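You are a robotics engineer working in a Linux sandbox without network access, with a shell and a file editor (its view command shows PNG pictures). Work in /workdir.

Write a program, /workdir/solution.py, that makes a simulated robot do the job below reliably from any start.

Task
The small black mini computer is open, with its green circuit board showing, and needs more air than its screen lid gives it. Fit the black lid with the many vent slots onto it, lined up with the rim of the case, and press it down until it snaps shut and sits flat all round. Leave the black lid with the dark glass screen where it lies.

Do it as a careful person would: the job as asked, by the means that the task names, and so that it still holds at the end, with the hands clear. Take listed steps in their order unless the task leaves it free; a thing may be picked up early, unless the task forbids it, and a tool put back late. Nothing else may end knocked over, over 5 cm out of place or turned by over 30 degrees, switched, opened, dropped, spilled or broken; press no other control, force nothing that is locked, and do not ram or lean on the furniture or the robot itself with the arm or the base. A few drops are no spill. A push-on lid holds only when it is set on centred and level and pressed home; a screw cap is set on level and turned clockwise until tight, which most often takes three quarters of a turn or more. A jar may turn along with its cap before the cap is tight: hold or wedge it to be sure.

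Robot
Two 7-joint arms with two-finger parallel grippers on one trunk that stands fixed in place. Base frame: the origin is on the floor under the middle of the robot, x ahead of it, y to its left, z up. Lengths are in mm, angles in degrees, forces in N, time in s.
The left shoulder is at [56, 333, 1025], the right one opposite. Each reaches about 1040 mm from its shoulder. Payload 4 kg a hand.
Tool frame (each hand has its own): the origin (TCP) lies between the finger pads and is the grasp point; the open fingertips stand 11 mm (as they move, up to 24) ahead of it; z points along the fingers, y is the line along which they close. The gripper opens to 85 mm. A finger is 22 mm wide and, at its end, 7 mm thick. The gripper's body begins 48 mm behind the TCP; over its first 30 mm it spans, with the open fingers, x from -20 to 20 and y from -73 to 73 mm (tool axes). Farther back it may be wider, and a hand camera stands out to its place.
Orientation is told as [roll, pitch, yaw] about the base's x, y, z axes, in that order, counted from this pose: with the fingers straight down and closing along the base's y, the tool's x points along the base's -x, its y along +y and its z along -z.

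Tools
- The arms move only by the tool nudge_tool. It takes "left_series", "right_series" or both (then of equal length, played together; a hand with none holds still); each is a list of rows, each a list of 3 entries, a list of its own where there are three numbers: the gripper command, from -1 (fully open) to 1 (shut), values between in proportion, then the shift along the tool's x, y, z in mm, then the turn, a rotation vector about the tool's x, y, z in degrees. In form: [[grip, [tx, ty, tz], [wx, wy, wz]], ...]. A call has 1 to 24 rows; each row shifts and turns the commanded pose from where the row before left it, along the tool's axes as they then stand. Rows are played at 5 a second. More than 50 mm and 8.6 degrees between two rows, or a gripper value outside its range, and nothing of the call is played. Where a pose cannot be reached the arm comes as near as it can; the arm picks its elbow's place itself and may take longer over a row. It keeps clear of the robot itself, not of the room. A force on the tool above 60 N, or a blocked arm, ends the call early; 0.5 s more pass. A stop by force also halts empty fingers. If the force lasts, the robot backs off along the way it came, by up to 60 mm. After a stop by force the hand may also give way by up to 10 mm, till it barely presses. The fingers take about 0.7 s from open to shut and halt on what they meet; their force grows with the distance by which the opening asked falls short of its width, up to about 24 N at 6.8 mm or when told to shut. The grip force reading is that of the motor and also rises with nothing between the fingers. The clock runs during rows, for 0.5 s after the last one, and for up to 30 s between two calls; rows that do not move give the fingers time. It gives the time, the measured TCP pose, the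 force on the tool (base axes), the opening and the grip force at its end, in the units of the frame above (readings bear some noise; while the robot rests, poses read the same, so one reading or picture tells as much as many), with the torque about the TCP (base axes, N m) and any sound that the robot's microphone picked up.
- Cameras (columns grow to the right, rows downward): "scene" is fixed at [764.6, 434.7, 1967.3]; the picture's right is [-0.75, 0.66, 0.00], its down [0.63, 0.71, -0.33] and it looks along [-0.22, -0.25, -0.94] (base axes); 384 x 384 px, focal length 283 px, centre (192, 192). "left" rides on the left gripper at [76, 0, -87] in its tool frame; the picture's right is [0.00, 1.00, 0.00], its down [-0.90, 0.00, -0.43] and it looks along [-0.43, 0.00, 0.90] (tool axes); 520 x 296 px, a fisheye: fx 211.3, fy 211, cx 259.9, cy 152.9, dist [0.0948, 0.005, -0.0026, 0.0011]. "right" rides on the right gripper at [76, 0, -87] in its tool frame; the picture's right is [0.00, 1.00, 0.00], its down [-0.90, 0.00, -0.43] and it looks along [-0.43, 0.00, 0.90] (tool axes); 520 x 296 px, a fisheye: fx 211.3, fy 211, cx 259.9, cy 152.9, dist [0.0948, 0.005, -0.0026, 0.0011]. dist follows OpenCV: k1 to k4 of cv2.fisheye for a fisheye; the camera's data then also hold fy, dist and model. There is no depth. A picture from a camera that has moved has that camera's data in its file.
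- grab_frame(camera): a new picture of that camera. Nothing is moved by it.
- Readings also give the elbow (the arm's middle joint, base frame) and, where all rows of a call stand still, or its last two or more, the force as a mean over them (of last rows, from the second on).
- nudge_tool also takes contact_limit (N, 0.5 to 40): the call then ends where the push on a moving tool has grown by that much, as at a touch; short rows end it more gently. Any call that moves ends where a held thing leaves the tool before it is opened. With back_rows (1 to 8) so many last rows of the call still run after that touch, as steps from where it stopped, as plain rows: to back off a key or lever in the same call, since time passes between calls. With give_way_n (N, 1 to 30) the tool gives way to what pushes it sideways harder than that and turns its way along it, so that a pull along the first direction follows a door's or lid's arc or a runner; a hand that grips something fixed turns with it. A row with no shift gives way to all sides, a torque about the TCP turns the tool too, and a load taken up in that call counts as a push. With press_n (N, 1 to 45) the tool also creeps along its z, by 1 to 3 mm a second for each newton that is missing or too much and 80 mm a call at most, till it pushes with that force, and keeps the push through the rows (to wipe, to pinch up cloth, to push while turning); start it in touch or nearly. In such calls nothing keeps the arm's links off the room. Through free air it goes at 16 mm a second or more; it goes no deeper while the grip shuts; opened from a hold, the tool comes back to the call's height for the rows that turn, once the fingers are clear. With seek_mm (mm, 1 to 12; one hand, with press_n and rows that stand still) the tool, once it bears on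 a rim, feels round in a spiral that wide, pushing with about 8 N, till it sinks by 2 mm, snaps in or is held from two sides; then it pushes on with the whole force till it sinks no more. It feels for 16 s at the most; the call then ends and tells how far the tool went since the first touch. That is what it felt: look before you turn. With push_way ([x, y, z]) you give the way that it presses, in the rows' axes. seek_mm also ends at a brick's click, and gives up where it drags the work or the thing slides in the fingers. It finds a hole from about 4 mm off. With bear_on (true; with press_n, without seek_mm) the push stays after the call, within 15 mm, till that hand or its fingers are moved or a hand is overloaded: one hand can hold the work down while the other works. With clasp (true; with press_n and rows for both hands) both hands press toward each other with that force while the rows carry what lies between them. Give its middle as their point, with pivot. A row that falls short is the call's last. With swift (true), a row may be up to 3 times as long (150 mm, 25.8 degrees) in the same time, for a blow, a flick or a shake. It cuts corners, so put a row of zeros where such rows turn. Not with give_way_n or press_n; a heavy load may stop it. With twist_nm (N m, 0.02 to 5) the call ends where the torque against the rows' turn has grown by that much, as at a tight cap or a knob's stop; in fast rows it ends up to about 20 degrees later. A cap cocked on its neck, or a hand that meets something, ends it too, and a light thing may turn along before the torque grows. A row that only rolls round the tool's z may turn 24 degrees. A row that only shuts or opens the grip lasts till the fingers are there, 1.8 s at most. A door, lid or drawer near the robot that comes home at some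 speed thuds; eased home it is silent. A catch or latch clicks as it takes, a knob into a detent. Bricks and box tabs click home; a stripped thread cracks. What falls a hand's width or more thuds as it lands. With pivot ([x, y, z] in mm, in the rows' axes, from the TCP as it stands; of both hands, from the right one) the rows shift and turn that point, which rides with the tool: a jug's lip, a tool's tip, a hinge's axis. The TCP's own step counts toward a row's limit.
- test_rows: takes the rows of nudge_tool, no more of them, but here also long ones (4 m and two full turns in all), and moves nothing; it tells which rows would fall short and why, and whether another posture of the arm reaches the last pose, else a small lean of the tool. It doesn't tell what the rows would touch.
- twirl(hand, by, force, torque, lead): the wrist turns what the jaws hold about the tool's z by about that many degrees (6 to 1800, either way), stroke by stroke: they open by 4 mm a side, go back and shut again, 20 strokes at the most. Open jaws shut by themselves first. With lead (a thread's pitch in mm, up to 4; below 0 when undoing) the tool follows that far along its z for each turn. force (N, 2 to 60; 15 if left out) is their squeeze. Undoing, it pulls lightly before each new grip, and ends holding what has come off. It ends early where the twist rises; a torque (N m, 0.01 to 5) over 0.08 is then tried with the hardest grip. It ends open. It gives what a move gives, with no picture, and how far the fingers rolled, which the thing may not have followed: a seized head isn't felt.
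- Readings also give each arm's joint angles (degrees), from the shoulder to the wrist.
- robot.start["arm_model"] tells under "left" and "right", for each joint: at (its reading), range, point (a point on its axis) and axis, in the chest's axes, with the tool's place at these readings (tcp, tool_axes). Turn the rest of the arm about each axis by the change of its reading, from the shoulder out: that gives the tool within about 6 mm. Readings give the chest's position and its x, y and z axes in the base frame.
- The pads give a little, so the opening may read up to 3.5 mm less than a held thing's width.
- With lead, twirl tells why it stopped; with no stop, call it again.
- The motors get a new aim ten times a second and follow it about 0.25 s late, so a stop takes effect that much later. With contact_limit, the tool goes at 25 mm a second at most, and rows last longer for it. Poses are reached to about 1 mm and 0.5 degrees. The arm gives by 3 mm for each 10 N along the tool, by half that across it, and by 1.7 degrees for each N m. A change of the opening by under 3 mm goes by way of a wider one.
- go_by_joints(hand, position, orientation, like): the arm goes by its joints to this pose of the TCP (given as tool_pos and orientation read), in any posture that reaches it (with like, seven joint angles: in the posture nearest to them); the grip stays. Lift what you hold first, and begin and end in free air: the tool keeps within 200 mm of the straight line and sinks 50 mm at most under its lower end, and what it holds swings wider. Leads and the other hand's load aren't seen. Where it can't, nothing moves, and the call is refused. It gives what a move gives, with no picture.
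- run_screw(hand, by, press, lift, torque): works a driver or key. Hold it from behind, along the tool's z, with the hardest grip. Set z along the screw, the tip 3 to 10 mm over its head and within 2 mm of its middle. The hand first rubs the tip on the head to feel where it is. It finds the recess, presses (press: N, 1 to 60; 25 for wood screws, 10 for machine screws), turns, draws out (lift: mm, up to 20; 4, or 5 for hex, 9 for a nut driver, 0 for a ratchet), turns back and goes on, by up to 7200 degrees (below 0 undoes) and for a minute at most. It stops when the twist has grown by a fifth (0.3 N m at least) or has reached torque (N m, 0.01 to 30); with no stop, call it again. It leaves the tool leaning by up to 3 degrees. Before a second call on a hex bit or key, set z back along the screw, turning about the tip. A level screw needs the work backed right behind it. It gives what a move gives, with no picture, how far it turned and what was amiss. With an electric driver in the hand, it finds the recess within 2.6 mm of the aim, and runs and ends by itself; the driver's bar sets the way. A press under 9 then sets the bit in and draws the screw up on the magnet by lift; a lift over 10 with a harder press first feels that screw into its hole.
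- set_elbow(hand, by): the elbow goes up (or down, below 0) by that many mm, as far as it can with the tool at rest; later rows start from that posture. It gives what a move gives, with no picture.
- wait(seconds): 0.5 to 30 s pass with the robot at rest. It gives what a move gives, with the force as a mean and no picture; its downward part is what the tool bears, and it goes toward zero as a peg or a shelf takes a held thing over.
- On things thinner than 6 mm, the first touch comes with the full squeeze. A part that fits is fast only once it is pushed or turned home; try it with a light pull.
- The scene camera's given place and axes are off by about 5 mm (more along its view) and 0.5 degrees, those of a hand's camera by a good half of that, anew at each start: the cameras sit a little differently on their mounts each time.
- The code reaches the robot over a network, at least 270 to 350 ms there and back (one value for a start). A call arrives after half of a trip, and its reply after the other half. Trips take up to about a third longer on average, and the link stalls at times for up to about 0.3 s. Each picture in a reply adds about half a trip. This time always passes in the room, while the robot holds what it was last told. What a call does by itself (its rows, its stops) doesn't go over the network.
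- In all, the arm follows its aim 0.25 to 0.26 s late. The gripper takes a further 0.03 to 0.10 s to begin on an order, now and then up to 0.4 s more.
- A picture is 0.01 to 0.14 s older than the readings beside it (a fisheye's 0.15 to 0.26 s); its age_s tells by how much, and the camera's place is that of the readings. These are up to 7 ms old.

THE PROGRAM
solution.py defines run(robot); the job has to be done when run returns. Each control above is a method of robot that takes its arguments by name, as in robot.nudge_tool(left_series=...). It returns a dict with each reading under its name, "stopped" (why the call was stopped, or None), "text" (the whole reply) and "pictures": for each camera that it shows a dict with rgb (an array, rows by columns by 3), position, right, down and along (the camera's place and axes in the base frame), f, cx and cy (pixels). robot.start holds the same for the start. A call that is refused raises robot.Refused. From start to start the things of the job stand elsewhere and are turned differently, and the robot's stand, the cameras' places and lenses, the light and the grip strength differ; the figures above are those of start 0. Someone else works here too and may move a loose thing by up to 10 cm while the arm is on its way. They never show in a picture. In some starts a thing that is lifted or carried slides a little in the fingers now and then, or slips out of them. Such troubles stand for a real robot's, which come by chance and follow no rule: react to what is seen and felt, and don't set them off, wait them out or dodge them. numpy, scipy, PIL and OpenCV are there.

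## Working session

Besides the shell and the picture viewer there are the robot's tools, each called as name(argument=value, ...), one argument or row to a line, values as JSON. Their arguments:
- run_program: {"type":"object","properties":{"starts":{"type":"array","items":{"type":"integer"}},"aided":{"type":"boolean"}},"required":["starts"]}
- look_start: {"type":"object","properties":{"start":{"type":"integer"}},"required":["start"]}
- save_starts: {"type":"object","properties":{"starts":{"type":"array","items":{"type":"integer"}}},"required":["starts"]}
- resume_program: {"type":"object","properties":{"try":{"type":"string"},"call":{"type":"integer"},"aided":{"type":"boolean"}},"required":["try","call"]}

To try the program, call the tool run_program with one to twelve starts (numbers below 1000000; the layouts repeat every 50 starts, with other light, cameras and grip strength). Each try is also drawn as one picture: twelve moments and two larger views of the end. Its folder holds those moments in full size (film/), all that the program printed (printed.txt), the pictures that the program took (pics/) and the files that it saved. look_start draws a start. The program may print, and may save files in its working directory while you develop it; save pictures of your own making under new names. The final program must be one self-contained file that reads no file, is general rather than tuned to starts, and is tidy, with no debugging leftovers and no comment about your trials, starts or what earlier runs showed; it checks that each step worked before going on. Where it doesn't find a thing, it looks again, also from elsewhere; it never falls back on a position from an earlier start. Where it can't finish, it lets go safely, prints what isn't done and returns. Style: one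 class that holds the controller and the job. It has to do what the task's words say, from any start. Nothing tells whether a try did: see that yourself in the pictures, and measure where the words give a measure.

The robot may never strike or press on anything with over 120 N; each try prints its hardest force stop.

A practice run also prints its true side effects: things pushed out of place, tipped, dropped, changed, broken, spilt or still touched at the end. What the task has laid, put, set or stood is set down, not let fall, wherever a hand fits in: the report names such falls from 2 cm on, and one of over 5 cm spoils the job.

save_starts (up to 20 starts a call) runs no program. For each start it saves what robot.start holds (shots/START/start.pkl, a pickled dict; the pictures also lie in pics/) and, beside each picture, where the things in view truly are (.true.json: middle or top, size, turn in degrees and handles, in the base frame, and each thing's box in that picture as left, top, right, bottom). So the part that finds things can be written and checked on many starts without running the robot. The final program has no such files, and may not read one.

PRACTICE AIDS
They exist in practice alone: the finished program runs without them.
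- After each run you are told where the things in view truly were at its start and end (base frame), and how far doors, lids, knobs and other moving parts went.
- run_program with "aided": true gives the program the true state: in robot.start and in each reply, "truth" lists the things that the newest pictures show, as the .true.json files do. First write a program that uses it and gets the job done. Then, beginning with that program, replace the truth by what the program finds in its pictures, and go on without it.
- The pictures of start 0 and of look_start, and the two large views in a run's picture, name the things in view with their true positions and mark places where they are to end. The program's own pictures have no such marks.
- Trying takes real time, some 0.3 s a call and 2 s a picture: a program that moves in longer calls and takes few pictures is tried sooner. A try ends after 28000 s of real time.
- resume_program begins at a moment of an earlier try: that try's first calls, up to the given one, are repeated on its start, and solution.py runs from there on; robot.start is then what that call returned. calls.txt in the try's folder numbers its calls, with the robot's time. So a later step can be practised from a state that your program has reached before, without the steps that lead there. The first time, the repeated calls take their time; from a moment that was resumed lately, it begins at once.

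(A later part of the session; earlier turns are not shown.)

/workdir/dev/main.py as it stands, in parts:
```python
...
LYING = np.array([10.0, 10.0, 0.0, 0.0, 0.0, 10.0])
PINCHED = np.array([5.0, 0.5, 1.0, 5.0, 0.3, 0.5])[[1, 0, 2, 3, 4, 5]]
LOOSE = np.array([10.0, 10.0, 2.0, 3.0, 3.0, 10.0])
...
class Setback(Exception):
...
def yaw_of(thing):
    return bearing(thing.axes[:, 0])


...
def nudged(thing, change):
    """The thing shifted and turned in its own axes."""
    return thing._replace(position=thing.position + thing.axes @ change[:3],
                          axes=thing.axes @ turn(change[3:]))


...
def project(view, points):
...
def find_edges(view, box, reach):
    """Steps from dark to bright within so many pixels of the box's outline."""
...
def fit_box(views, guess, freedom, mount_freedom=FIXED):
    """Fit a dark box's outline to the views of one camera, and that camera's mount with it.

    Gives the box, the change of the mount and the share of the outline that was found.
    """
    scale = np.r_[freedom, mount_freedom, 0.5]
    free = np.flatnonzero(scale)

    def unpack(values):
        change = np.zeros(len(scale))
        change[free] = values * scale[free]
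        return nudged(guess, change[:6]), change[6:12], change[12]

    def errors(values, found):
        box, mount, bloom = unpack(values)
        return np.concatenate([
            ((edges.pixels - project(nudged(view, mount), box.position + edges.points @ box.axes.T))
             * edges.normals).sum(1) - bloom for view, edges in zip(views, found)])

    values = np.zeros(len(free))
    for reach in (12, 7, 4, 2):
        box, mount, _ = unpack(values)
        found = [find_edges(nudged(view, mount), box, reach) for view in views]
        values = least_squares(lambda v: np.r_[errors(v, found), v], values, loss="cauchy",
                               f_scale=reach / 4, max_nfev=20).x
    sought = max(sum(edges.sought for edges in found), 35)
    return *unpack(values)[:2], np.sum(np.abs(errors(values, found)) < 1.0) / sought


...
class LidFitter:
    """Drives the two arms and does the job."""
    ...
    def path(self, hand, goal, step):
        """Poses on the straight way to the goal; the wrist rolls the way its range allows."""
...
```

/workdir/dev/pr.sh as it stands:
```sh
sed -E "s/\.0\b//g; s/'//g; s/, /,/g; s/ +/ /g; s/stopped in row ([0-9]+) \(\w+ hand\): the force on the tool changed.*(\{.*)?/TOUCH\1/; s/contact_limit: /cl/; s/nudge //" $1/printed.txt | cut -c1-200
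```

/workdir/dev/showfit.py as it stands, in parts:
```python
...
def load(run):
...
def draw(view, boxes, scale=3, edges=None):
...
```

View /tmp/f.png

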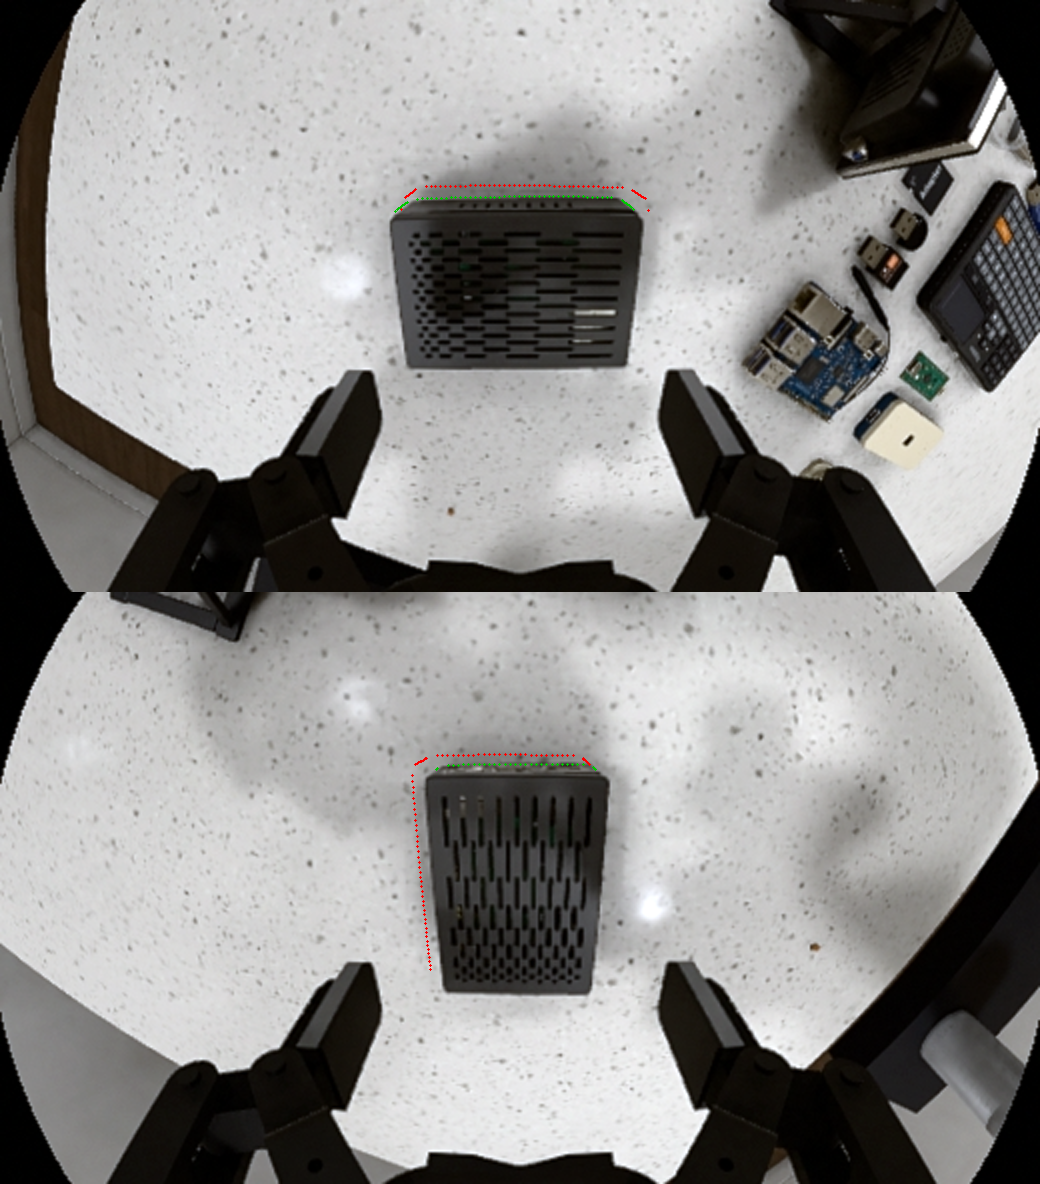

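```bash
cd /workdir && cat > /tmp/t.py <<'EOF'
import sys; sys.path.insert(0,'/workdir/dev')
from showfit import *
import main
L=load('runs/007_start1')
vs,g,fr,mf,r,s=L[53]
ims=[]
for v in vs:
    e=find_edges(v,g,12)
    print(len(e.points), e.sought)
    print(np.round(((e.pixels-project(v,g.position+e.points@g.axes.T))*e.normals).sum(1),1))
    print(np.round(e.normals[::6],2))
    ims.append(draw(v,[g],2,e.pixels))
cv2.imwrite('/tmp/f.png',np.vstack(ims)[...,::-1])
EOF
python3 /tmp/t.py
```

```text
59 59
[ 0.  -0.1 -0.1  0.  -0.1  0.   0.   0.  -0.1 -0.4  0.  -0.3 -0.4 -0.1
 -0.4 -0.3 -0.2 -0.6 -0.2 -0.2 -1.2 -0.6 -0.8 -1.  -0.6 -1.  -1.  -0.7
 -1.1 -0.8 -0.8 -1.  -0.7 -0.6 -0.6 -0.7 -0.7 -0.7 -0.6 -0.6 -0.9 -0.2
 -0.3 -0.6 -1.9 -1.6 -1.2 -0.9 -0.5 -0.3 -1.3 -1.4 -1.6 -1.7 -1.8 -2.
 -2.  -1.9 -1.7]
[[ 0.02 -1.  ]
 [ 0.01 -1.  ]
 [ 0.   -1.  ]
 [-0.01 -1.  ]
 [-0.01 -1.  ]
 [-0.02 -1.  ]
 [-0.03 -1.  ]
 [ 0.61 -0.79]
 [ 0.62 -0.79]
 [-0.61 -0.79]]
33 33
[-4.2 -4.7  1.1  1.2  1.1 -4.9  0.  -4.5 -4.6 -4.7 -5.  -5.2 -1.4 -5.2
 -5.  -4.9 -4.9 -4.8 -4.7 -4.6 -4.1 -4.2 -4.4 -4.3 -4.5  0.6  0.4 -3.8
 -1.4 -1.  -0.7 -0.7 -1.4]
[[ 0.02 -1.  ]
 [ 0.01 -1.  ]
 [-0.   -1.  ]
 [-0.01 -1.  ]
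 [-0.03 -1.  ]
 [ 0.68 -0.74]]
```

```bash
cd /workdir && python3 - <<'EOF'
s=open('dev/main.py').read()
s=s.replace("""    scale = np.r_[freedom, mount_freedom, 0.5]
""","""    scale = np.r_[freedom, mount_freedom, 0.2]
""")
s=s.replace("""    values = np.zeros(len(free))
    for reach in (12, 7, 4, 2):
        box, mount, _ = unpack(values)
        found = [find_edges(nudged(view, mount), box, reach) for view in views]
        values = least_squares(lambda v: np.r_[errors(v, found), v], values, loss="cauchy",
                               f_scale=reach / 4, max_nfev=20).x
""","""    def misfit(values, found, tolerance):
        error = errors(values, found) / tolerance
        return np.r_[tolerance * np.sign(error) * np.sqrt(np.log1p(error ** 2)), values]

    values = np.zeros(len(free))
    for reach in (12, 7, 4, 2):
        box, mount, _ = unpack(values)
        found = [find_edges(nudged(view, mount), box, reach) for view in views]
        values = least_squares(misfit, values, args=(found, reach / 4), max_nfev=20).x
""")
s=s.replace("PINCHED = np.array([5.0, 0.5, 1.0, 5.0, 0.3, 0.5])[[1, 0, 2, 3, 4, 5]]","PINCHED = np.array([0.5, 5.0, 1.0, 5.0, 0.3, 0.5])")
open('dev/main.py','w').write(s)
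EOF
cat > /tmp/t.py <<'EOF'
import sys; sys.path.insert(0,'/workdir/dev')
from showfit import *
np.set_printoptions(precision=1,suppress=True)
L=load('runs/007_start1')
for n,(vs,g,fr,mf,r,s) in enumerate(L[:54]):
    b,m,sh=fit_box(vs,g,fr,mf)
    d=np.linalg.norm(b.position-r.position)
    if d>0.15 or abs(sh-s)>0.03: print(n,len(vs),r.position,round(yaw_of(r),1),round(s,2),'->',b.position,round(yaw_of(b),1),round(sh,2))
EOF
python3 /tmp/t.py
```

```text
1 4 [791.3 311.2 912.7] 34.6 0.3 -> [793.  315.4 912.7] 30.2 0.29
3 1 [791.4 302.4 912.7] 32.0 0.13 -> [787.2 310.5 912.7] 33.2 0.15
4 1 [784.4 320.4 912.7] 34.0 0.18 -> [784.  320.7 912.7] 34.6 0.17
5 1 [785.9 312.1 912.7] 26.5 0.1 -> [792.6 309.7 912.7] 33.6 0.09
12 1 [818.5 400.4 912.7] 29.4 0.8 -> [818.5 400.5 912.7] 29.5 0.84
39 1 [ 728.3 -199.8  902.5] -0.1 1.0 -> [ 728.3 -200.   902.2] -0.1 1.0
40 1 [612.1  61.2 935.7] -0.1 1.0 -> [612.1  61.1 935.4] -0.1 1.0
50 1 [740.8 366.7 934.4] -150.5 1.0 -> [740.8 366.8 934.3] -150.5 1.0
51 1 [742.3 366.4 912.7] 29.8 1.0 -> [741.9 367.1 912.7] 29.8 1.0
53 2 [748.1 365.3 912.7] 29.2 0.33 -> [742.3 365.8 912.7] 30.4 0.96
```

```bash
cd /workdir && cat >> dev/debug.py <<'EOF'
_search = LidFitter.search
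def _once(self, *a, **k):
    try: return _search(self, *a, **k)
    except Setback as e: raise RuntimeError(str(e))
LidFitter.search = _once
EOF
cat dev/main.py dev/debug.py > solution.py
```

```text
(no output)
```

run_program(
  starts=[0,2,4,9,11,19],
  aided=true,
)

```text
start 0: the program crashed; ended at 319 s after 147 calls; force stops 0; side effects: none; picture: runs/008_start0/film.png
truly, at the start (base frame, mm): black mini computer middle [708.0, 409.0, 913.0], turned 177.0 degrees; perforated lid middle [755.0, 87.0, 907.0], turned 3.0 degrees; wide window lid middle [758.0, 96.0, 902.0], turned 179.0 degrees; vented lid middle [830.0, -200.0, 902.0], turned 0.0 degrees; ribbed camera lid middle [822.0, 88.0, 912.0], turned 2.0 degrees; camera box middle [822.0, 88.0, 907.0], turned 2.0 degrees
truly, at the end (base frame, mm): black mini computer middle [708.0, 409.0, 913.0], turned 177.0 degrees; vented lid middle [705.0, 430.0, 927.0], turned 176.0 degrees; blue computer board middle [830.0, 199.0, 909.0], turned -2.0 degrees; wireless dongle middle [890.0, 209.0, 904.0], turned 1.0 degrees; small monitor middle [984.0, 293.0, 950.0], turned 3.0 degrees; monitor stand middle [977.0, 299.0, 934.0], turned 3.0 degrees; card adapter middle [939.0, 211.0, 902.0], turned 0.0 degrees; wide window lid middle [758.0, 96.0, 902.0], turned 179.0 degrees; perforated lid middle [755.0, 87.0, 907.0], turned 3.0 degrees; pot lid middle [991.0, 207.0, 922.0], turned 0.0 degrees; clear pot middle [991.0, 207.0, 911.0], turned 0.0 degrees; ribbed camera lid middle [822.0, 88.0, 912.0], turned 2.0 degrees; video adapter middle [994.0, 209.0, 907.0], turned 52.0 degrees; camera box middle [822.0, 88.0, 907.0], turned 2.0 degrees; green controller board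 middle [861.0, 101.0, 902.0], turned 2.0 degrees; mini keyboard middle [930.0, 97.0, 906.0], turned 88.0 degrees
truly, parts that move: keyboard power switch slides from 0 (shut) to 4 (open) mm: -0 at the start, -0 to -0 on the way, -0 at the end; right click key slides from 0 (shut) to 1 (open) mm: -0 at the start, -0 to -0 on the way, -0 at the end; delete key slides from 0 (shut) to 1 (open) mm: -0 at the start, -0 to -0 on the way, -0 at the end; enter key slides from 0 (shut) to 1 (open) mm: -0 at the start, -0 to -0 on the way, -0 at the end; top left unit drawer slides from 0 (shut) to 475 (open) mm: 0 at the start, 0 to 0 on the way, 0 at the end; search key slides from 0 (shut) to 1 (open) mm: -0 at the start, -0 to -0 on the way, -0 at the end; mail key slides from 0 (shut) to 1 (open) mm: -0 at the start, -0 to -0 on the way, -0 at the end; softer key slides from 0 (shut) to 1 (open) mm: -0 at the start, -0 to -0 on the way, -0 at the end
                                                                                                                                                                                                                                                                                                                                                                                                                                                                                                                                                                                                                                                                                                                              
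Traceback (most recent call last):
  File "solution.py", line 804, in run
    done = self.advance()
  File "solution.py", line 776, in advance
    return self.fit_lid(hand)
           ~~~~~~~~~~~~^^^^^^
  File "solution.py", line 764, in fit_lid
    self.seat_lid(hand)
    ~~~~~~~~~~~~~^^^^^^
  File "solution.py", line 856, in g
    r = f(self, *a, **k)
  File "solution.py", line 730, in seat_lid
    raise Setback("the computer is not where it was")
<run_path>.Setback: the computer is not where it was

During handling of the above exception, another exception occurred:

Traceback (most recent call last):
  File "solution.py", line 865, in run
    try: LidFitter(_Spy(robot)).run()
         ~~~~~~~~~~~~~~~~~~~~~~~~~~^^
  File "solution.py", line 807, in run
    self.back_off()
    ~~~~~~~~~~~~~^^
  File "solution.py", line 856, in g
    r = f(self, *a, **k)
  File "solution.py", line 797, in back_off
    self.lay_aside(hand, spot)
    ~~~~~~~~~~~~~~^^^^^^^^^^^^
  File "solution.py", line 856, in g
    r = f(self, *a, **k)
  File "solution.py", line 710, in lay_aside
    self.carry(hand, spot, yaw)
    ~~~~~~~~~~^^^^^^^^^^^^^^^^^
  File "solution.py", line 856, in g
    r = f(self, *a, **k)
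  File "solution.py", line 691, in carry
    self.glide(hand, goal, step=20)
    ~~~~~~~~~~^^^^^^^^^^^^^^^^^^^^^
  File "solution.py", line 442, in glide
    stopped = self.play(hand, self.path(hand, goal, step) + [goal])
  File "solution.py", line 423, in play
    raise Setback("the lid slipped out of the fingers")
<run_path>.Setback: the lid slipped out of the fingers

start 2: the program crashed; ended at 366 s after 179 calls; force stops 0; side effects: none; picture: runs/008_start2/film.png
truly, at the start (base frame, mm): black mini computer middle [666.0, 97.0, 913.0], turned -109.0 degrees
truly, at the end (base frame, mm): black mini computer middle [666.0, 97.0, 913.0], turned -109.0 degrees; blue computer board middle [830.0, 199.0, 909.0], turned -2.0 degrees; antenna middle [872.0, 195.0, 902.0], turned -12.0 degrees; wireless dongle middle [890.0, 209.0, 904.0], turned 1.0 degrees; small monitor middle [984.0, 293.0, 950.0], turned 3.0 degrees; usb microphone middle [912.0, 205.0, 903.0], turned 2.0 degrees; antenna lead middle [841.0, 155.0, 902.0]; monitor stand middle [977.0, 299.0, 934.0], turned 3.0 degrees; card adapter middle [939.0, 211.0, 902.0], turned 0.0 degrees; card tray middle [939.0, 210.0, 901.0], turned 0.0 degrees; vented lid middle [666.0, 98.0, 929.0], turned 71.0 degrees; wide window lid middle [758.0, 96.0, 902.0], turned 179.0 degrees; perforated lid middle [755.0, 87.0, 907.0], turned 3.0 degrees; delete key middle [930.0, 153.0, 913.0], slid to -0.0 (shut 0.0, open 1.0); right click key middle [921.0, 145.0, 913.0], slid to -0.0 (shut 0.0, open 1.0); pot lid middle [991.0, 207.0, 922.0], turned 0.0 degrees
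truly, parts that move: top left unit drawer slides from 0 (shut) to 475 (open) mm: 0 at the start, 0 to 0 on the way, 0 at the end; keyboard power switch slides from 0 (shut) to 4 (open) mm: -0 at the start, -0 to -0 on the way, -0 at the end; help key slides from 0 (shut) to 1 (open) mm: -0 at the start, -0 to -0 on the way, -0 at the end; desktop key slides from 0 (shut) to 1 (open) mm: -0 at the start, -0 to -0 on the way, -0 at the end; search key slides from 0 (shut) to 1 (open) mm: -0 at the start, -0 to -0 on the way, -0 at the end; ok key slides from 0 (shut) to 1 (open) mm: -0 at the start, -0 to -0 on the way, -0 at the end; music key slides from 0 (shut) to 1 (open) mm: -0 at the start, -0 to -0 on the way, -0 at the end; end key slides from 0 (shut) to 1 (open) mm: -0 at the start, -0 to -0 on the way, -0 at the end
                                                                                                                                                                                                                                                                                                                                                                                                                                                                                                                                                                                                                                                                                                                                                                                                                                                                                                                                                                                                                                                                                                                                                                  
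Traceback (most recent call last):
  File "solution.py", line 871, in _once
    try: return _search(self, *a, **k)
                ~~~~~~~^^^^^^^^^^^^^^^
  File "solution.py", line 526, in search
    raise Setback(f"the {'open computer' if size is CASE else 'vented lid'} was not found")
<run_path>.Setback: the open computer was not found

During handling of the above exception, another exception occurred:

Traceback (most recent call last):
  File "solution.py", line 865, in run
    try: LidFitter(_Spy(robot)).run()
         ~~~~~~~~~~~~~~~~~~~~~~~~~~^^
  File "solution.py", line 804, in run
    done = self.advance()
  File "solution.py", line 773, in advance
    self.survey()
    ~~~~~~~~~~~^^
  File "solution.py", line 856, in g
    r = f(self, *a, **k)
  File "solution.py", line 543, in survey
    self.case = locate(CASE, self.case)
                ~~~~~~^^^^^^^^^^^^^^^^^
  File "solution.py", line 538, in locate
    known = self.search(size, guesses)
  File "solution.py", line 872, in _once
    except Setback as e: raise RuntimeError(str(e))
                         ^^^^^^^^^^^^^^^^^^^^^^^^^^
RuntimeError: the open computer was not found

start 4: the program ran to its end; ended at 267 s after 130 calls; force stops 0; side effects: none; picture: runs/008_start4/film.png
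truly, at the start (base frame, mm): black mini computer middle [498.0, 98.0, 913.0], turned 166.0 degrees; perforated lid middle [655.0, 137.0, 907.0], turned 3.0 degrees; wide window lid middle [658.0, 146.0, 902.0], turned 179.0 degrees
truly, at the end (base frame, mm): black mini computer middle [498.0, 98.0, 913.0], turned 166.0 degrees; vented lid middle [498.0, 98.0, 928.0], turned -14.0 degrees
truly, parts that move: top left unit drawer slides from 0 (shut) to 475 (open) mm: 0 at the start, 0 to 0 on the way, 0 at the end; keyboard power switch slides from 0 (shut) to 4 (open) mm: -0 at the start, -0 to -0 on the way, -0 at the end; boot button slides from 0 (shut) to 0 (open) mm: -0 at the start, -0 to -0 on the way, -0 at the end; desktop key slides from 0 (shut) to 1 (open) mm: -0 at the start, -0 to -0 on the way, -0 at the end; search key slides from 0 (shut) to 1 (open) mm: -0 at the start, -0 to -0 on the way, -0 at the end; web key slides from 0 (shut) to 1 (open) mm: -0 at the start, -0 to -0 on the way, -0 at the end; mail key slides from 0 (shut) to 1 (open) mm: -0 at the start, -0 to -0 on the way, -0 at the end; mute key slides from 0 (shut) to 1 (open) mm: -0 at the start, -0 to -0 on the way, -0 at the end

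start 9: the program ran to its end; ended at 475 s after 228 calls; force stops 0; side effects: none; picture: runs/008_start9/film.png
truly, at the start (base frame, mm): black mini computer middle [613.0, 103.0, 913.0], turned 154.0 degrees; perforated lid middle [705.0, 37.0, 907.0], turned 3.0 degrees; wide window lid middle [708.0, 46.0, 902.0], turned 179.0 degrees; ribbed camera lid middle [772.0, 38.0, 912.0], turned 2.0 degrees; blue computer board middle [780.0, 149.0, 909.0], turned -2.0 degrees; camera box middle [772.0, 38.0, 907.0], turned 2.0 degrees; vented lid middle [780.0, -250.0, 902.0], turned 0.0 degrees; green controller board middle [811.0, 51.0, 902.0], turned 2.0 degrees; antenna middle [822.0, 145.0, 902.0], turned -12.0 degrees
truly, at the end (base frame, mm): black mini computer middle [614.0, 104.0, 913.0], turned 154.0 degrees; crumb middle [586.0, 276.0, 901.0], turned 20.0 degrees
truly, parts that move: keyboard power switch slides from 0 (shut) to 4 (open) mm: -0 at the start, -0 to -0 on the way, -0 at the end; ok key slides from 0 (shut) to 1 (open) mm: -0 at the start, -0 to -0 on the way, -0 at the end; help key slides from 0 (shut) to 1 (open) mm: -0 at the start, -0 to -0 on the way, -0 at the end; desktop key slides from 0 (shut) to 1 (open) mm: -0 at the start, -0 to -0 on the way, -0 at the end; end key slides from 0 (shut) to 1 (open) mm: -0 at the start, -0 to -0 on the way, -0 at the end; up key slides from 0 (shut) to 1 (open) mm: -0 at the start, -0 to -0 on the way, -0 at the end; search key slides from 0 (shut) to 1 (open) mm: -0 at the start, -0 to -0 on the way, -0 at the end; music key slides from 0 (shut) to 1 (open) mm: -0 at the start, -0 to -0 on the way, -0 at the end

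start 11: the program ran to its end; ended at 285 s after 129 calls; force stops 0; side effects: none; picture: runs/008_start11/film.png
truly, at the start (base frame, mm): black mini computer middle [603.0, 407.0, 913.0], turned -13.0 degrees; perforated lid middle [705.0, 87.0, 907.0], turned 3.0 degrees; wide window lid middle [708.0, 96.0, 902.0], turned 179.0 degrees; vented lid middle [780.0, -200.0, 902.0], turned 0.0 degrees; ribbed camera lid middle [772.0, 88.0, 912.0], turned 2.0 degrees; camera box middle [772.0, 88.0, 907.0], turned 2.0 degrees
truly, at the end (base frame, mm): black mini computer middle [678.0, 347.0, 913.0], turned -11.0 degrees; vented lid middle [678.0, 347.0, 928.0], turned 170.0 degrees
truly, parts that move: keyboard power switch slides from 0 (shut) to 4 (open) mm: -0 at the start, -0 to -0 on the way, -0 at the end; left click key slides from 0 (shut) to 1 (open) mm: -0 at the start, -0 to -0 on the way, -0 at the end; right click key slides from 0 (shut) to 1 (open) mm: -0 at the start, -0 to -0 on the way, -0 at the end; delete key slides from 0 (shut) to 1 (open) mm: -0 at the start, -0 to -0 on the way, -0 at the end; backspace key slides from 0 (shut) to 1 (open) mm: -0 at the start, -0 to -0 on the way, -0 at the end; backslash key slides from 0 (shut) to 1 (open) mm: -0 at the start, -0 to -0 on the way, -0 at the end; top left unit drawer slides from 0 (shut) to 475 (open) mm: 0 at the start, 0 to 0 on the way, 0 at the end; search key slides from 0 (shut) to 1 (open) mm: -0 at the start, -0 to -0 on the way, -0 at the end

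start 19: the program ran to its end; ended at 633 s after 324 calls; force stops 0; side effects: none; picture: runs/008_start19/film.png
truly, at the start (base frame, mm): black mini computer middle [599.0, -20.0, 913.0], turned 80.0 degrees; perforated lid middle [655.0, 87.0, 907.0], turned 3.0 degrees; wide window lid middle [658.0, 96.0, 902.0], turned 179.0 degrees; vented lid middle [730.0, -200.0, 902.0], turned 0.0 degrees
truly, at the end (base frame, mm): black mini computer middle [541.0, 35.0, 913.0], turned 80.0 degrees
truly, parts that move: top left unit drawer slides from 0 (shut) to 475 (open) mm: 0 at the start, 0 to 0 on the way, 0 at the end; search key slides from 0 (shut) to 1 (open) mm: -0 at the start, -0 to -0 on the way, -0 at the end; desktop key slides from 0 (shut) to 1 (open) mm: -0 at the start, -0 to -0 on the way, -0 at the end; mail key slides from 0 (shut) to 1 (open) mm: -0 at the start, -0 to -0 on the way, -0 at the end; help key slides from 0 (shut) to 1 (open) mm: -0 at the start, -0 to -0 on the way, -0 at the end; web key slides from 0 (shut) to 1 (open) mm: -0 at the start, -0 to -0 on the way, -0 at the end; softer key slides from 0 (shut) to 1 (open) mm: -0 at the start, -0 to -0 on the way, -0 at the end; music key slides from 0 (shut) to 1 (open) mm: -0 at the start, -0 to -0 on the way, -0 at the end
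```

```bash
cd /workdir; for s in 0 2 4 9 11 19; do echo "== $s"; bash dev/pr.sh runs/008_start$s | grep -nE "Setback|Not done|snapped|left the tool|heard" | cut -c1-220; done
```

```text
== 0
155: #84 191.8 r [637.2,26.7,951.5] [-0.1,0,-89.9] F[0.5,0.1,0.5] gap 49.2 q[31,61,-5,24,4,96,58] stopped in row 14 (right hand): the held thing left the tool; the commanded pose is now the measured 
156:Setback: the lid slipped out of the fingers
233:Setback: a part is not where it was expected
293:Setback: the computer is not where it was
297: #147 319.1 l [701.2,447.2,954.3] [0,-1.1,-92.9] F[-0.4,1.8,0.2] gap 49 q[-8,54,8,38,-8,89,-74] stopped in row 4 (left hand): the held thing left the tool; the commanded pose is now the measured o 
312: raise Setback("the computer is not where it was")
313:<run_path>.Setback: the computer is not where it was
346: raise Setback("the lid slipped out of the fingers")
347:<run_path>.Setback: the lid slipped out of the fingers
== 2
150:Setback: the computer is not where it was
206:Setback: the computer is not where it was
262:Setback: the computer is not where it was
330:Setback: the lid is not seen to lie on the case
377: raise Setback(f"the {open computer if size is CASE else vented lid} was not found")
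378:<run_path>.Setback: the open computer was not found
403: except Setback as e: raise RuntimeError(str(e))
== 4
166: #87 183.6 r [658.6,-57.3,953.9] [0.1,-0.1,-94] F[-0.8,2,-0.2] gap 49.3 q[23,55,-6,36,5,89,60] stopped in row 7 (right hand): the held thing left the tool; the commanded pose is now the measured 
167:Setback: the lid slipped out of the fingers
240: #123 251.6 r {press_n: 22} [497.2,96.8,953.9] [0.4,0.4,-104.7] F[-3.6,-4.5,22.1] gap 0.1 q[44,45,0,55,0,79,31] {heard: snap}
254:The vented lid is snapped shut on the computer.
== 9
196:Setback: the fingers did not get hold of the lid
260:Setback: the computer is not where it was
323:Setback: the computer is not where it was
386:Setback: the computer is not where it was
460: #221 460.1 l {press_n: 22} [613.5,104,954] [0.5,-0.1,-116.2] F[-5.7,2,23.1] gap 0 q[30,44,17,60,-12,78,-78] {heard: snap}
474:The vented lid is snapped shut on the computer.
== 11
232: #122 269.9 l {press_n: 22} [674.6,347.4,954] [0.8,-0.1,-100.5] F[-6.3,0.3,22.4] gap 0 q[5,46,16,55,-12,80,-71] {heard: snap}
246:The vented lid is snapped shut on the computer.
== 19
153:Setback: a part is not where it was expected
204:Setback: a part is not where it was expected
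247:Setback: a part is not where it was expected
290:Setback: a part is not where it was expected
333:Setback: a part is not where it was expected
376:Setback: a part is not where it was expected
419:Setback: a part is not where it was expected
470:Setback: a part is not where it was expected
513:Setback: a part is not where it was expected
556:Setback: a part is not where it was expected
607:Setback: a part is not where it was expected
650:Setback: a part is not where it was expected
654:Not done: the vented lid is not snapped shut on the computer.
```

```bash
cd /workdir && bash dev/pr.sh runs/008_start0 | awk '/SEAT_LID/{f=1} f{print; n++} n>40{exit}' | cut -c1-170
```

```text
SEAT_LID left
CARRY left [708. 408.9 912.7] 177.38802926504053
 #143 314.2 l [707.7,407.9,953.3] [0,-0.2,-92.9] F[-0.7,-0.6,0.2] gap 61.1 q[-4,54,8,39,-7,88,-77] 
SEE_HELD left
 #144 pic left TRUE b [708,409,913] 177 t0 [900,925] TRUE v [708,408,936] 177 t0 [933,938]
 fit83 x1 L[707.7 407.4 935.5] yaw -3 tilt 0.2 share 1.00 slots 0.64
 held [-0.4,0.05,17.84] [ 0.4 -0.1 -0.1]
 fit84 x1 C[701.8 401.7 912.7] yaw 177.1 tilt 0 share 0.74 
CARRY left [701.8 401.7 912.7] 177.05463214131754
 #145 316.2 l [701.5,401.7,954] [-0.2,-0.5,-93] F[1.1,-0.3,-0.3] gap 61.1 q[-4,52,8,41,-7,87,-78] 
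SEE_HELD left
 #146 pic left TRUE b [708,409,913] 177 t0 [900,925] TRUE v [701,401,937] 177 t0 [934,939]
 fit85 x1 L[701.6 400.6 936.5] yaw -3.3 tilt 1.2 share 0.86 slots 0.69
 held [-0.99,0.24,17.47] [ 1.7 -0.1 -0.3]
 fit86 x1 C[705.4 403. 912.7] yaw 177 tilt 0 share 0.67 
Setback: the computer is not where it was
BACK_OFF
LAY_ASIDE left [702. 526.]
CARRY left [702. 526.] 177.14771730009835
 #147 319.1 l [701.2,447.2,954.3] [0,-1.1,-92.9] F[-0.4,1.8,0.2] gap 49 q[-8,54,8,38,-8,89,-74] stopped in row 4 (left hand): the held thing left the tool; the commanded 
cpu 17.6
 
Traceback (most recent call last):
 File "solution.py",line 804,in run
 done = self.advance()
 File "solution.py",line 776,in advance
 return self.fit_lid(hand)
 ~~~~~~~~~~~~^^^^^^
 File "solution.py",line 764,in fit_lid
 self.seat_lid(hand)
 ~~~~~~~~~~~~~^^^^^^
 File "solution.py",line 856,in g
 r = f(self,*a,**k)
 File "solution.py",line 730,in seat_lid
 raise Setback("the computer is not where it was")
<run_path>.Setback: the computer is not where it was

During handling of the above exception,another exception occurred:

Traceback (most recent call last):
```

```bash
cd /workdir && for s in 2 9; do bash dev/pr.sh runs/008_start$s | grep -B4 "Setback: the computer" | cut -c1-150; done; python3 dev/showfit.py runs/008_start0 84 /tmp/a.png
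```

```text
 #75 pic left TRUE b [666,97,913] -109 t0 [900,925] TRUE v [668,97,937] 71 t0 [934,940]
 fit39 x1 L[667.9 97.1 936.5] yaw -109.1 tilt 0.2 share 1.00 slots 0.60
 held [-0.68,-0.08,17.87] [-0.5 0.1 -0. ]
 fit40 x1 C[663.5 95. 912.7] yaw 76.1 tilt 0 share 0.68 
Setback: the computer is not where it was
--
 #100 pic left TRUE b [666,97,913] -109 t0 [900,925] TRUE v [666,99,936] 71 t0 [933,939]
 fit51 x1 L[665.8 99.4 935.3] yaw -109.2 tilt 0.1 share 1.00 slots 0.66
 held [-0.54,0,18.03] [-0.2 -0. -0.1]
 fit52 x1 C[666.3 97. 912.7] yaw 70 tilt 0 share 0.44 
Setback: the computer is not where it was
--
 #125 pic left TRUE b [666,97,913] -109 t0 [900,925] TRUE v [666,98,937] 71 t0 [934,939]
 fit63 x1 L[666.2 97.7 936.8] yaw -109.3 tilt 0.4 share 1.00 slots 0.65
 held [-0.48,-0.06,18.39] [-0.4 0.1 -0.1]
 fit64 x1 C[659.6 99.1 912.7] yaw 70.6 tilt 0 share 0.11 
Setback: the computer is not where it was
 #130 pic left TRUE b [613,103,913] 154 t0 [900,925] TRUE v [610,97,938] 154 t0 [935,940]
 fit76 x1 L[610. 97. 936.9] yaw -26.4 tilt 0.2 share 1.00 slots 0.76
 held [-0.02,0.18,18.85] [-0.1 0. 0. ]
 fit77 x1 C[613.3 97.4 912.7] yaw 153.7 tilt 0 share 0.64 
Setback: the computer is not where it was
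--
 #157 pic left TRUE b [613,103,913] 154 t0 [900,925] TRUE v [615,94,938] 154 t0 [936,941]
 fit90 x1 L[614.5 93.3 938.6] yaw -25.6 tilt 2.3 share 1.00 slots 0.71
 held [-1.05,-0.27,17.93] [ 2.1 -0. 0.6]
 fit91 x1 C[612.9 97.4 912.7] yaw 154 tilt 0 share 0.63 
Setback: the computer is not where it was
--
 #184 pic left TRUE b [613,103,913] 154 t0 [900,925] TRUE v [610,98,938] 154 t0 [936,941]
 fit104 x1 L[609.6 97.7 937.1] yaw -26.4 tilt 0.4 share 1.00 slots 0.76
 held [-0.6,0.19,18.62] [-0.1 0. 0.1]
 fit105 x1 C[608.7 99.2 912.7] yaw 153.7 tilt 0 share 0.67 
Setback: the computer is not where it was
```

View /tmp/a.png

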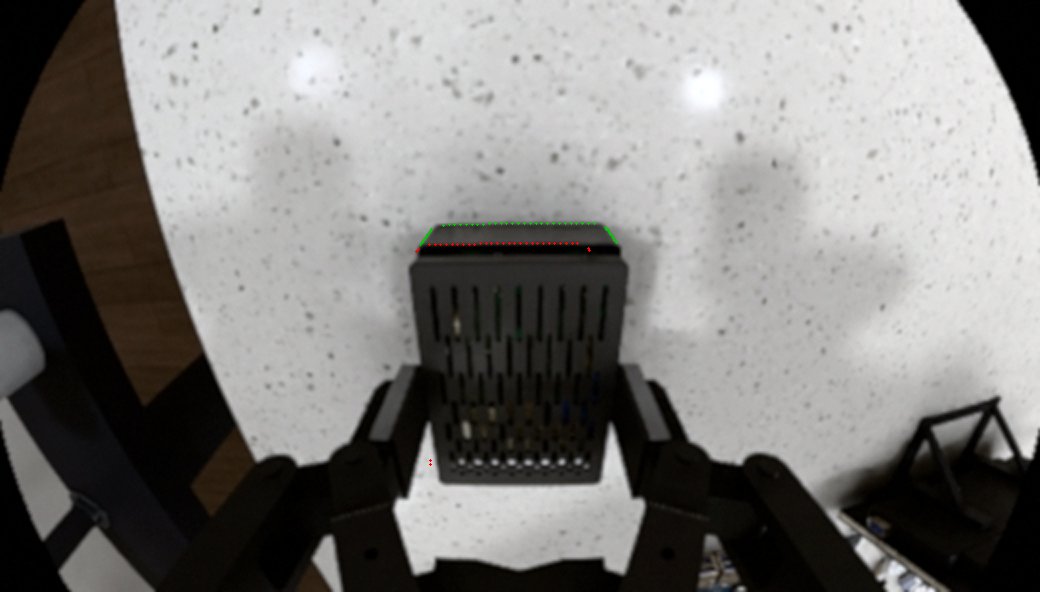

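```bash
cd /workdir && bash dev/pr.sh runs/008_start2 | sed -n 316,330p | cut -c1-150; echo; bash dev/pr.sh runs/008_start9 | sed -n 178,197p | cut -c1-150; echo; bash dev/pr.sh runs/008_start19 | sed -n '140,204p' | grep -v "^ #[0-9]* [0-9]" | cut -c1-150
```

```text
 held [1.15,-0.04,17.64] [-0.3 0. 0.1]
 fit76 x1 C[666.1 97.3 912.7] yaw 71.2 tilt 0 share 1.00 
SET_LID left L[666.1 97.3 929.5] yaw 71.2 tilt 0
 #151 308.6 l [665.3,98,952.7] [-0.1,0.5,160.9] F[0.4,0.4,-0.2] gap 60.7 q[18,53,-10,41,8,86,-5] 
 #152 313.3 l {cl4} [664.4,97.8,946.9] [-0.1,0.4,160.9] F[1.4,-0.4,1.6] gap 60.7 q[18,53,-10,42,8,85,-5] TOUCH19
 #153 314.8 l [664.4,97.8,946.9] [-0.1,0.4,160.9] F[0.8,-0.2,-0.9] gap 74 q[18,53,-10,42,8,85,-5] 
 #154 316.1 l [664.7,97.8,956.3] [-0.1,0.5,160.9] F[-0.6,0.2,0.1] gap 74 q[18,52,-10,41,8,86,-5] 
SEE_STACK left
 #155 319.6 l [668.9,109.9,982.2] [-0.2,0.1,71.2] F[0.7,-0.2,-0.5] gap 85.1 q[13,54,-25,36,20,93,82] 
 #156 pic left TRUE b [666,97,913] -109 t0 [900,925] TRUE v [666,98,929] 71 t0 [927,932]
 #157 323.8 l [652.6,102.2,982.2] [0.1,0.1,161.3] F[-1,0.2,0.3] gap 85.1 q[18,50,-9,41,7,89,-5] 
 #158 pic left TRUE b [666,97,913] -109 t0 [900,925] TRUE v [666,98,929] 71 t0 [927,932]
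 fit77 x2 L[665.7 97.5 928.6] yaw -109 tilt 0.3 share 1.00 slots 0.55
 fit78 x2 C[663.3 97.9 912.7] yaw 70.8 tilt 0 share 0.52 
Setback: the lid is not seen to lie on the case

 fit54 x2 C[613. 102.8 912.7] yaw 153.9 tilt 0 share 1.00 
 fit55 x1 C[612.9 103. 912.7] yaw 153.8 tilt 0 share 1.00 
 fit56 x1 C[613. 102.7 912.7] yaw 153.9 tilt 0 share 0.99 
 inspect -> C[613. 102.8 912.7] yaw 153.9 tilt 0
INSPECT left L[628. -42. 902.6] yaw -180 tilt 0
 #96 214.6 l [601.4,-26.3,1027.2] [-0.2,0.1,146.6] F[0.6,-0.2,0.2] gap 85.4 q[36,54,10,25,-8,102,2] 
 #97 pic left TRUE b [613,103,913] 154 t0 [900,925] TRUE v [627,-42,902] 0 t0 [900,905]
 fit57 x1 L[626.7 -42.4 902.6] yaw -180 tilt 0 share 1.00 slots 0.82
 #98 217.7 l [625.8,-29.7,962.1] [0,0.1,90] F[0.9,0.2,0.7] gap 85.4 q[34,58,6,28,-5,94,59] 
 #99 pic left TRUE b [613,103,913] 154 t0 [900,925] TRUE v [627,-42,902] 0 t0 [900,905]
 fit58 x2 L[626.6 -42.6 902.6] yaw -179.9 tilt 0 share 1.00 slots 0.83
 fit59 x1 L[626.7 -42.4 902.6] yaw -180 tilt 0 share 1.00 slots 0.82
 fit60 x1 L[626.5 -42.7 902.6] yaw -179.9 tilt 0 share 1.00 slots 0.70
 inspect -> L[626.6 -42.6 902.6] yaw -179.9 tilt 0
TAKE_LID left
 #100 220 l [626.2,-44,930.4] [0,0.1,90] F[-1,-0.7,0.5] gap 74.2 q[34,60,6,29,-5,91,58] 
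 #101 222.8 l {cl4} [625.6,-43.3,921.8] [0,0.1,90] F[0.1,-0.3,-0.8] gap 74.2 q[35,60,5,32,-5,89,58] 
 #102 224.4 l [626.3,-43.7,925.9] [-0.1,0.2,90] F[-0.1,-0.6,3.7] gap 49.6 q[35,60,5,31,-5,89,58] 
Setback: the fingers did not get hold of the lid
BACK_OFF

 #75 pic right TRUE b [541,35,913] 80 t0 [900,925] TRUE v [730,-200,902] 0 t0 [900,905]
 fit53 x2 C[540.5 35.7 912.7] yaw 80 tilt 0 share 0.94 
 fit54 x1 C[540.6 35.6 912.7] yaw 79.9 tilt 0 share 0.90 
 fit55 x1 C[537.1 36.4 912.7] yaw 79.9 tilt 0 share 0.69 
 #77 pic right TRUE b [541,35,913] 80 t0 [900,925]
 fit56 x1 C[540.7 35.3 912.7] yaw 79.9 tilt 0 share 0.89 
 #79 pic right TRUE b [541,35,913] 80 t0 [900,925] TRUE v [730,-200,902] 0 t0 [900,905]
 fit57 x2 C[540.7 35.4 912.7] yaw 79.9 tilt 0 share 0.93 
 fit58 x1 C[540.7 35.3 912.7] yaw 79.9 tilt 0 share 0.89 
 fit59 x1 C[537.3 36.1 912.7] yaw 79.9 tilt 0 share 0.68 
Setback: a part is not where it was expected
BACK_OFF
SURVEY
 #82 pic scene TRUE b [541,35,913] 80 t0 [900,925]
INSPECT left C[540. 26. 912.7] yaw 80 tilt 0
 #84 pic left TRUE b [541,35,913] 80 t0 [900,925]
 fit60 x1 C[540.8 35.3 912.7] yaw 80.4 tilt 0 share 0.87 
 #86 pic left TRUE b [541,35,913] 80 t0 [900,925] TRUE v [730,-200,902] 0 t0 [900,905]
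 fit61 x2 C[540.8 35.2 912.7] yaw 80.3 tilt 0 share 0.85 
 fit62 x1 C[540.8 35.3 912.7] yaw 80.4 tilt 0 share 0.87 
 fit63 x1 C[538.2 35.6 912.7] yaw 80.2 tilt 0 share 0.65 
 #88 pic left TRUE b [541,35,913] 80 t0 [900,925]
 fit64 x1 C[540.7 35.4 912.7] yaw 80.3 tilt 0 share 0.87 
 #90 pic left TRUE b [541,35,913] 80 t0 [900,925] TRUE v [730,-200,902] 0 t0 [900,905]
 fit65 x2 C[540.8 35.3 912.7] yaw 80.3 tilt 0 share 0.87 
 fit66 x1 C[540.7 35.4 912.7] yaw 80.3 tilt 0 share 0.87 
 fit67 x1 C[540.8 35.2 912.7] yaw 80.4 tilt 0 share 0.87 
 inspect -> C[540.8 35.3 912.7] yaw 80.3 tilt 0
INSPECT right C[540.8 35.3 912.7] yaw 80.3 tilt 0
 #94 pic right TRUE b [541,35,913] 80 t0 [900,925]
 fit68 x1 C[540.7 35.6 912.7] yaw 79.9 tilt 0 share 0.90 
 #96 pic right TRUE b [541,35,913] 80 t0 [900,925] TRUE v [730,-200,902] 0 t0 [900,905]
 fit69 x2 C[540.6 35.6 912.7] yaw 79.9 tilt 0 share 0.94 
 fit70 x1 C[540.7 35.6 912.7] yaw 79.9 tilt 0 share 0.90 
 fit71 x1 C[537.2 36.3 912.7] yaw 79.9 tilt 0 share 0.69 
 #98 pic right TRUE b [541,35,913] 80 t0 [900,925]
 fit72 x1 C[540.6 35.5 912.7] yaw 80.1 tilt 0 share 0.90 
 #100 pic right TRUE b [541,35,913] 80 t0 [900,925] TRUE v [730,-200,902] 0 t0 [900,905]
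 fit73 x2 C[540.5 35.4 912.7] yaw 80 tilt 0 share 0.94 
 fit74 x1 C[540.6 35.5 912.7] yaw 80.1 tilt 0 share 0.90 
 fit75 x1 C[537. 36. 912.7] yaw 80 tilt 0 share 0.68 
 #102 pic right TRUE b [541,35,913] 80 t0 [900,925]
 fit76 x1 C[540.7 35.4 912.7] yaw 80 tilt 0 share 0.90 
 #104 pic right TRUE b [541,35,913] 80 t0 [900,925] TRUE v [730,-200,902] 0 t0 [900,905]
 fit77 x2 C[540.7 35.4 912.7] yaw 79.9 tilt 0 share 0.93 
 fit78 x1 C[540.7 35.4 912.7] yaw 80 tilt 0 share 0.90 
 fit79 x1 C[537.2 36. 912.7] yaw 79.9 tilt 0 share 0.69 
Setback: a part is not where it was expected
```

```bash
cd /workdir && python3 dev/showfit.py runs/008_start19 71 /tmp/a.png; python3 dev/showfit.py runs/008_start2 78 /tmp/b.png; python3 - <<'EOF'
import cv2, numpy as np
a=cv2.imread('/tmp/a.png'); b=cv2.imread('/tmp/b.png')
ims=[a[60:520,330:720], b[60:520,330:720], b[592+60:592+520,330:720]]
cv2.imwrite('/tmp/m.png', cv2.resize(np.hstack(ims),None,fx=1.4,fy=1.4))
EOF
```

```text
(no output)
```

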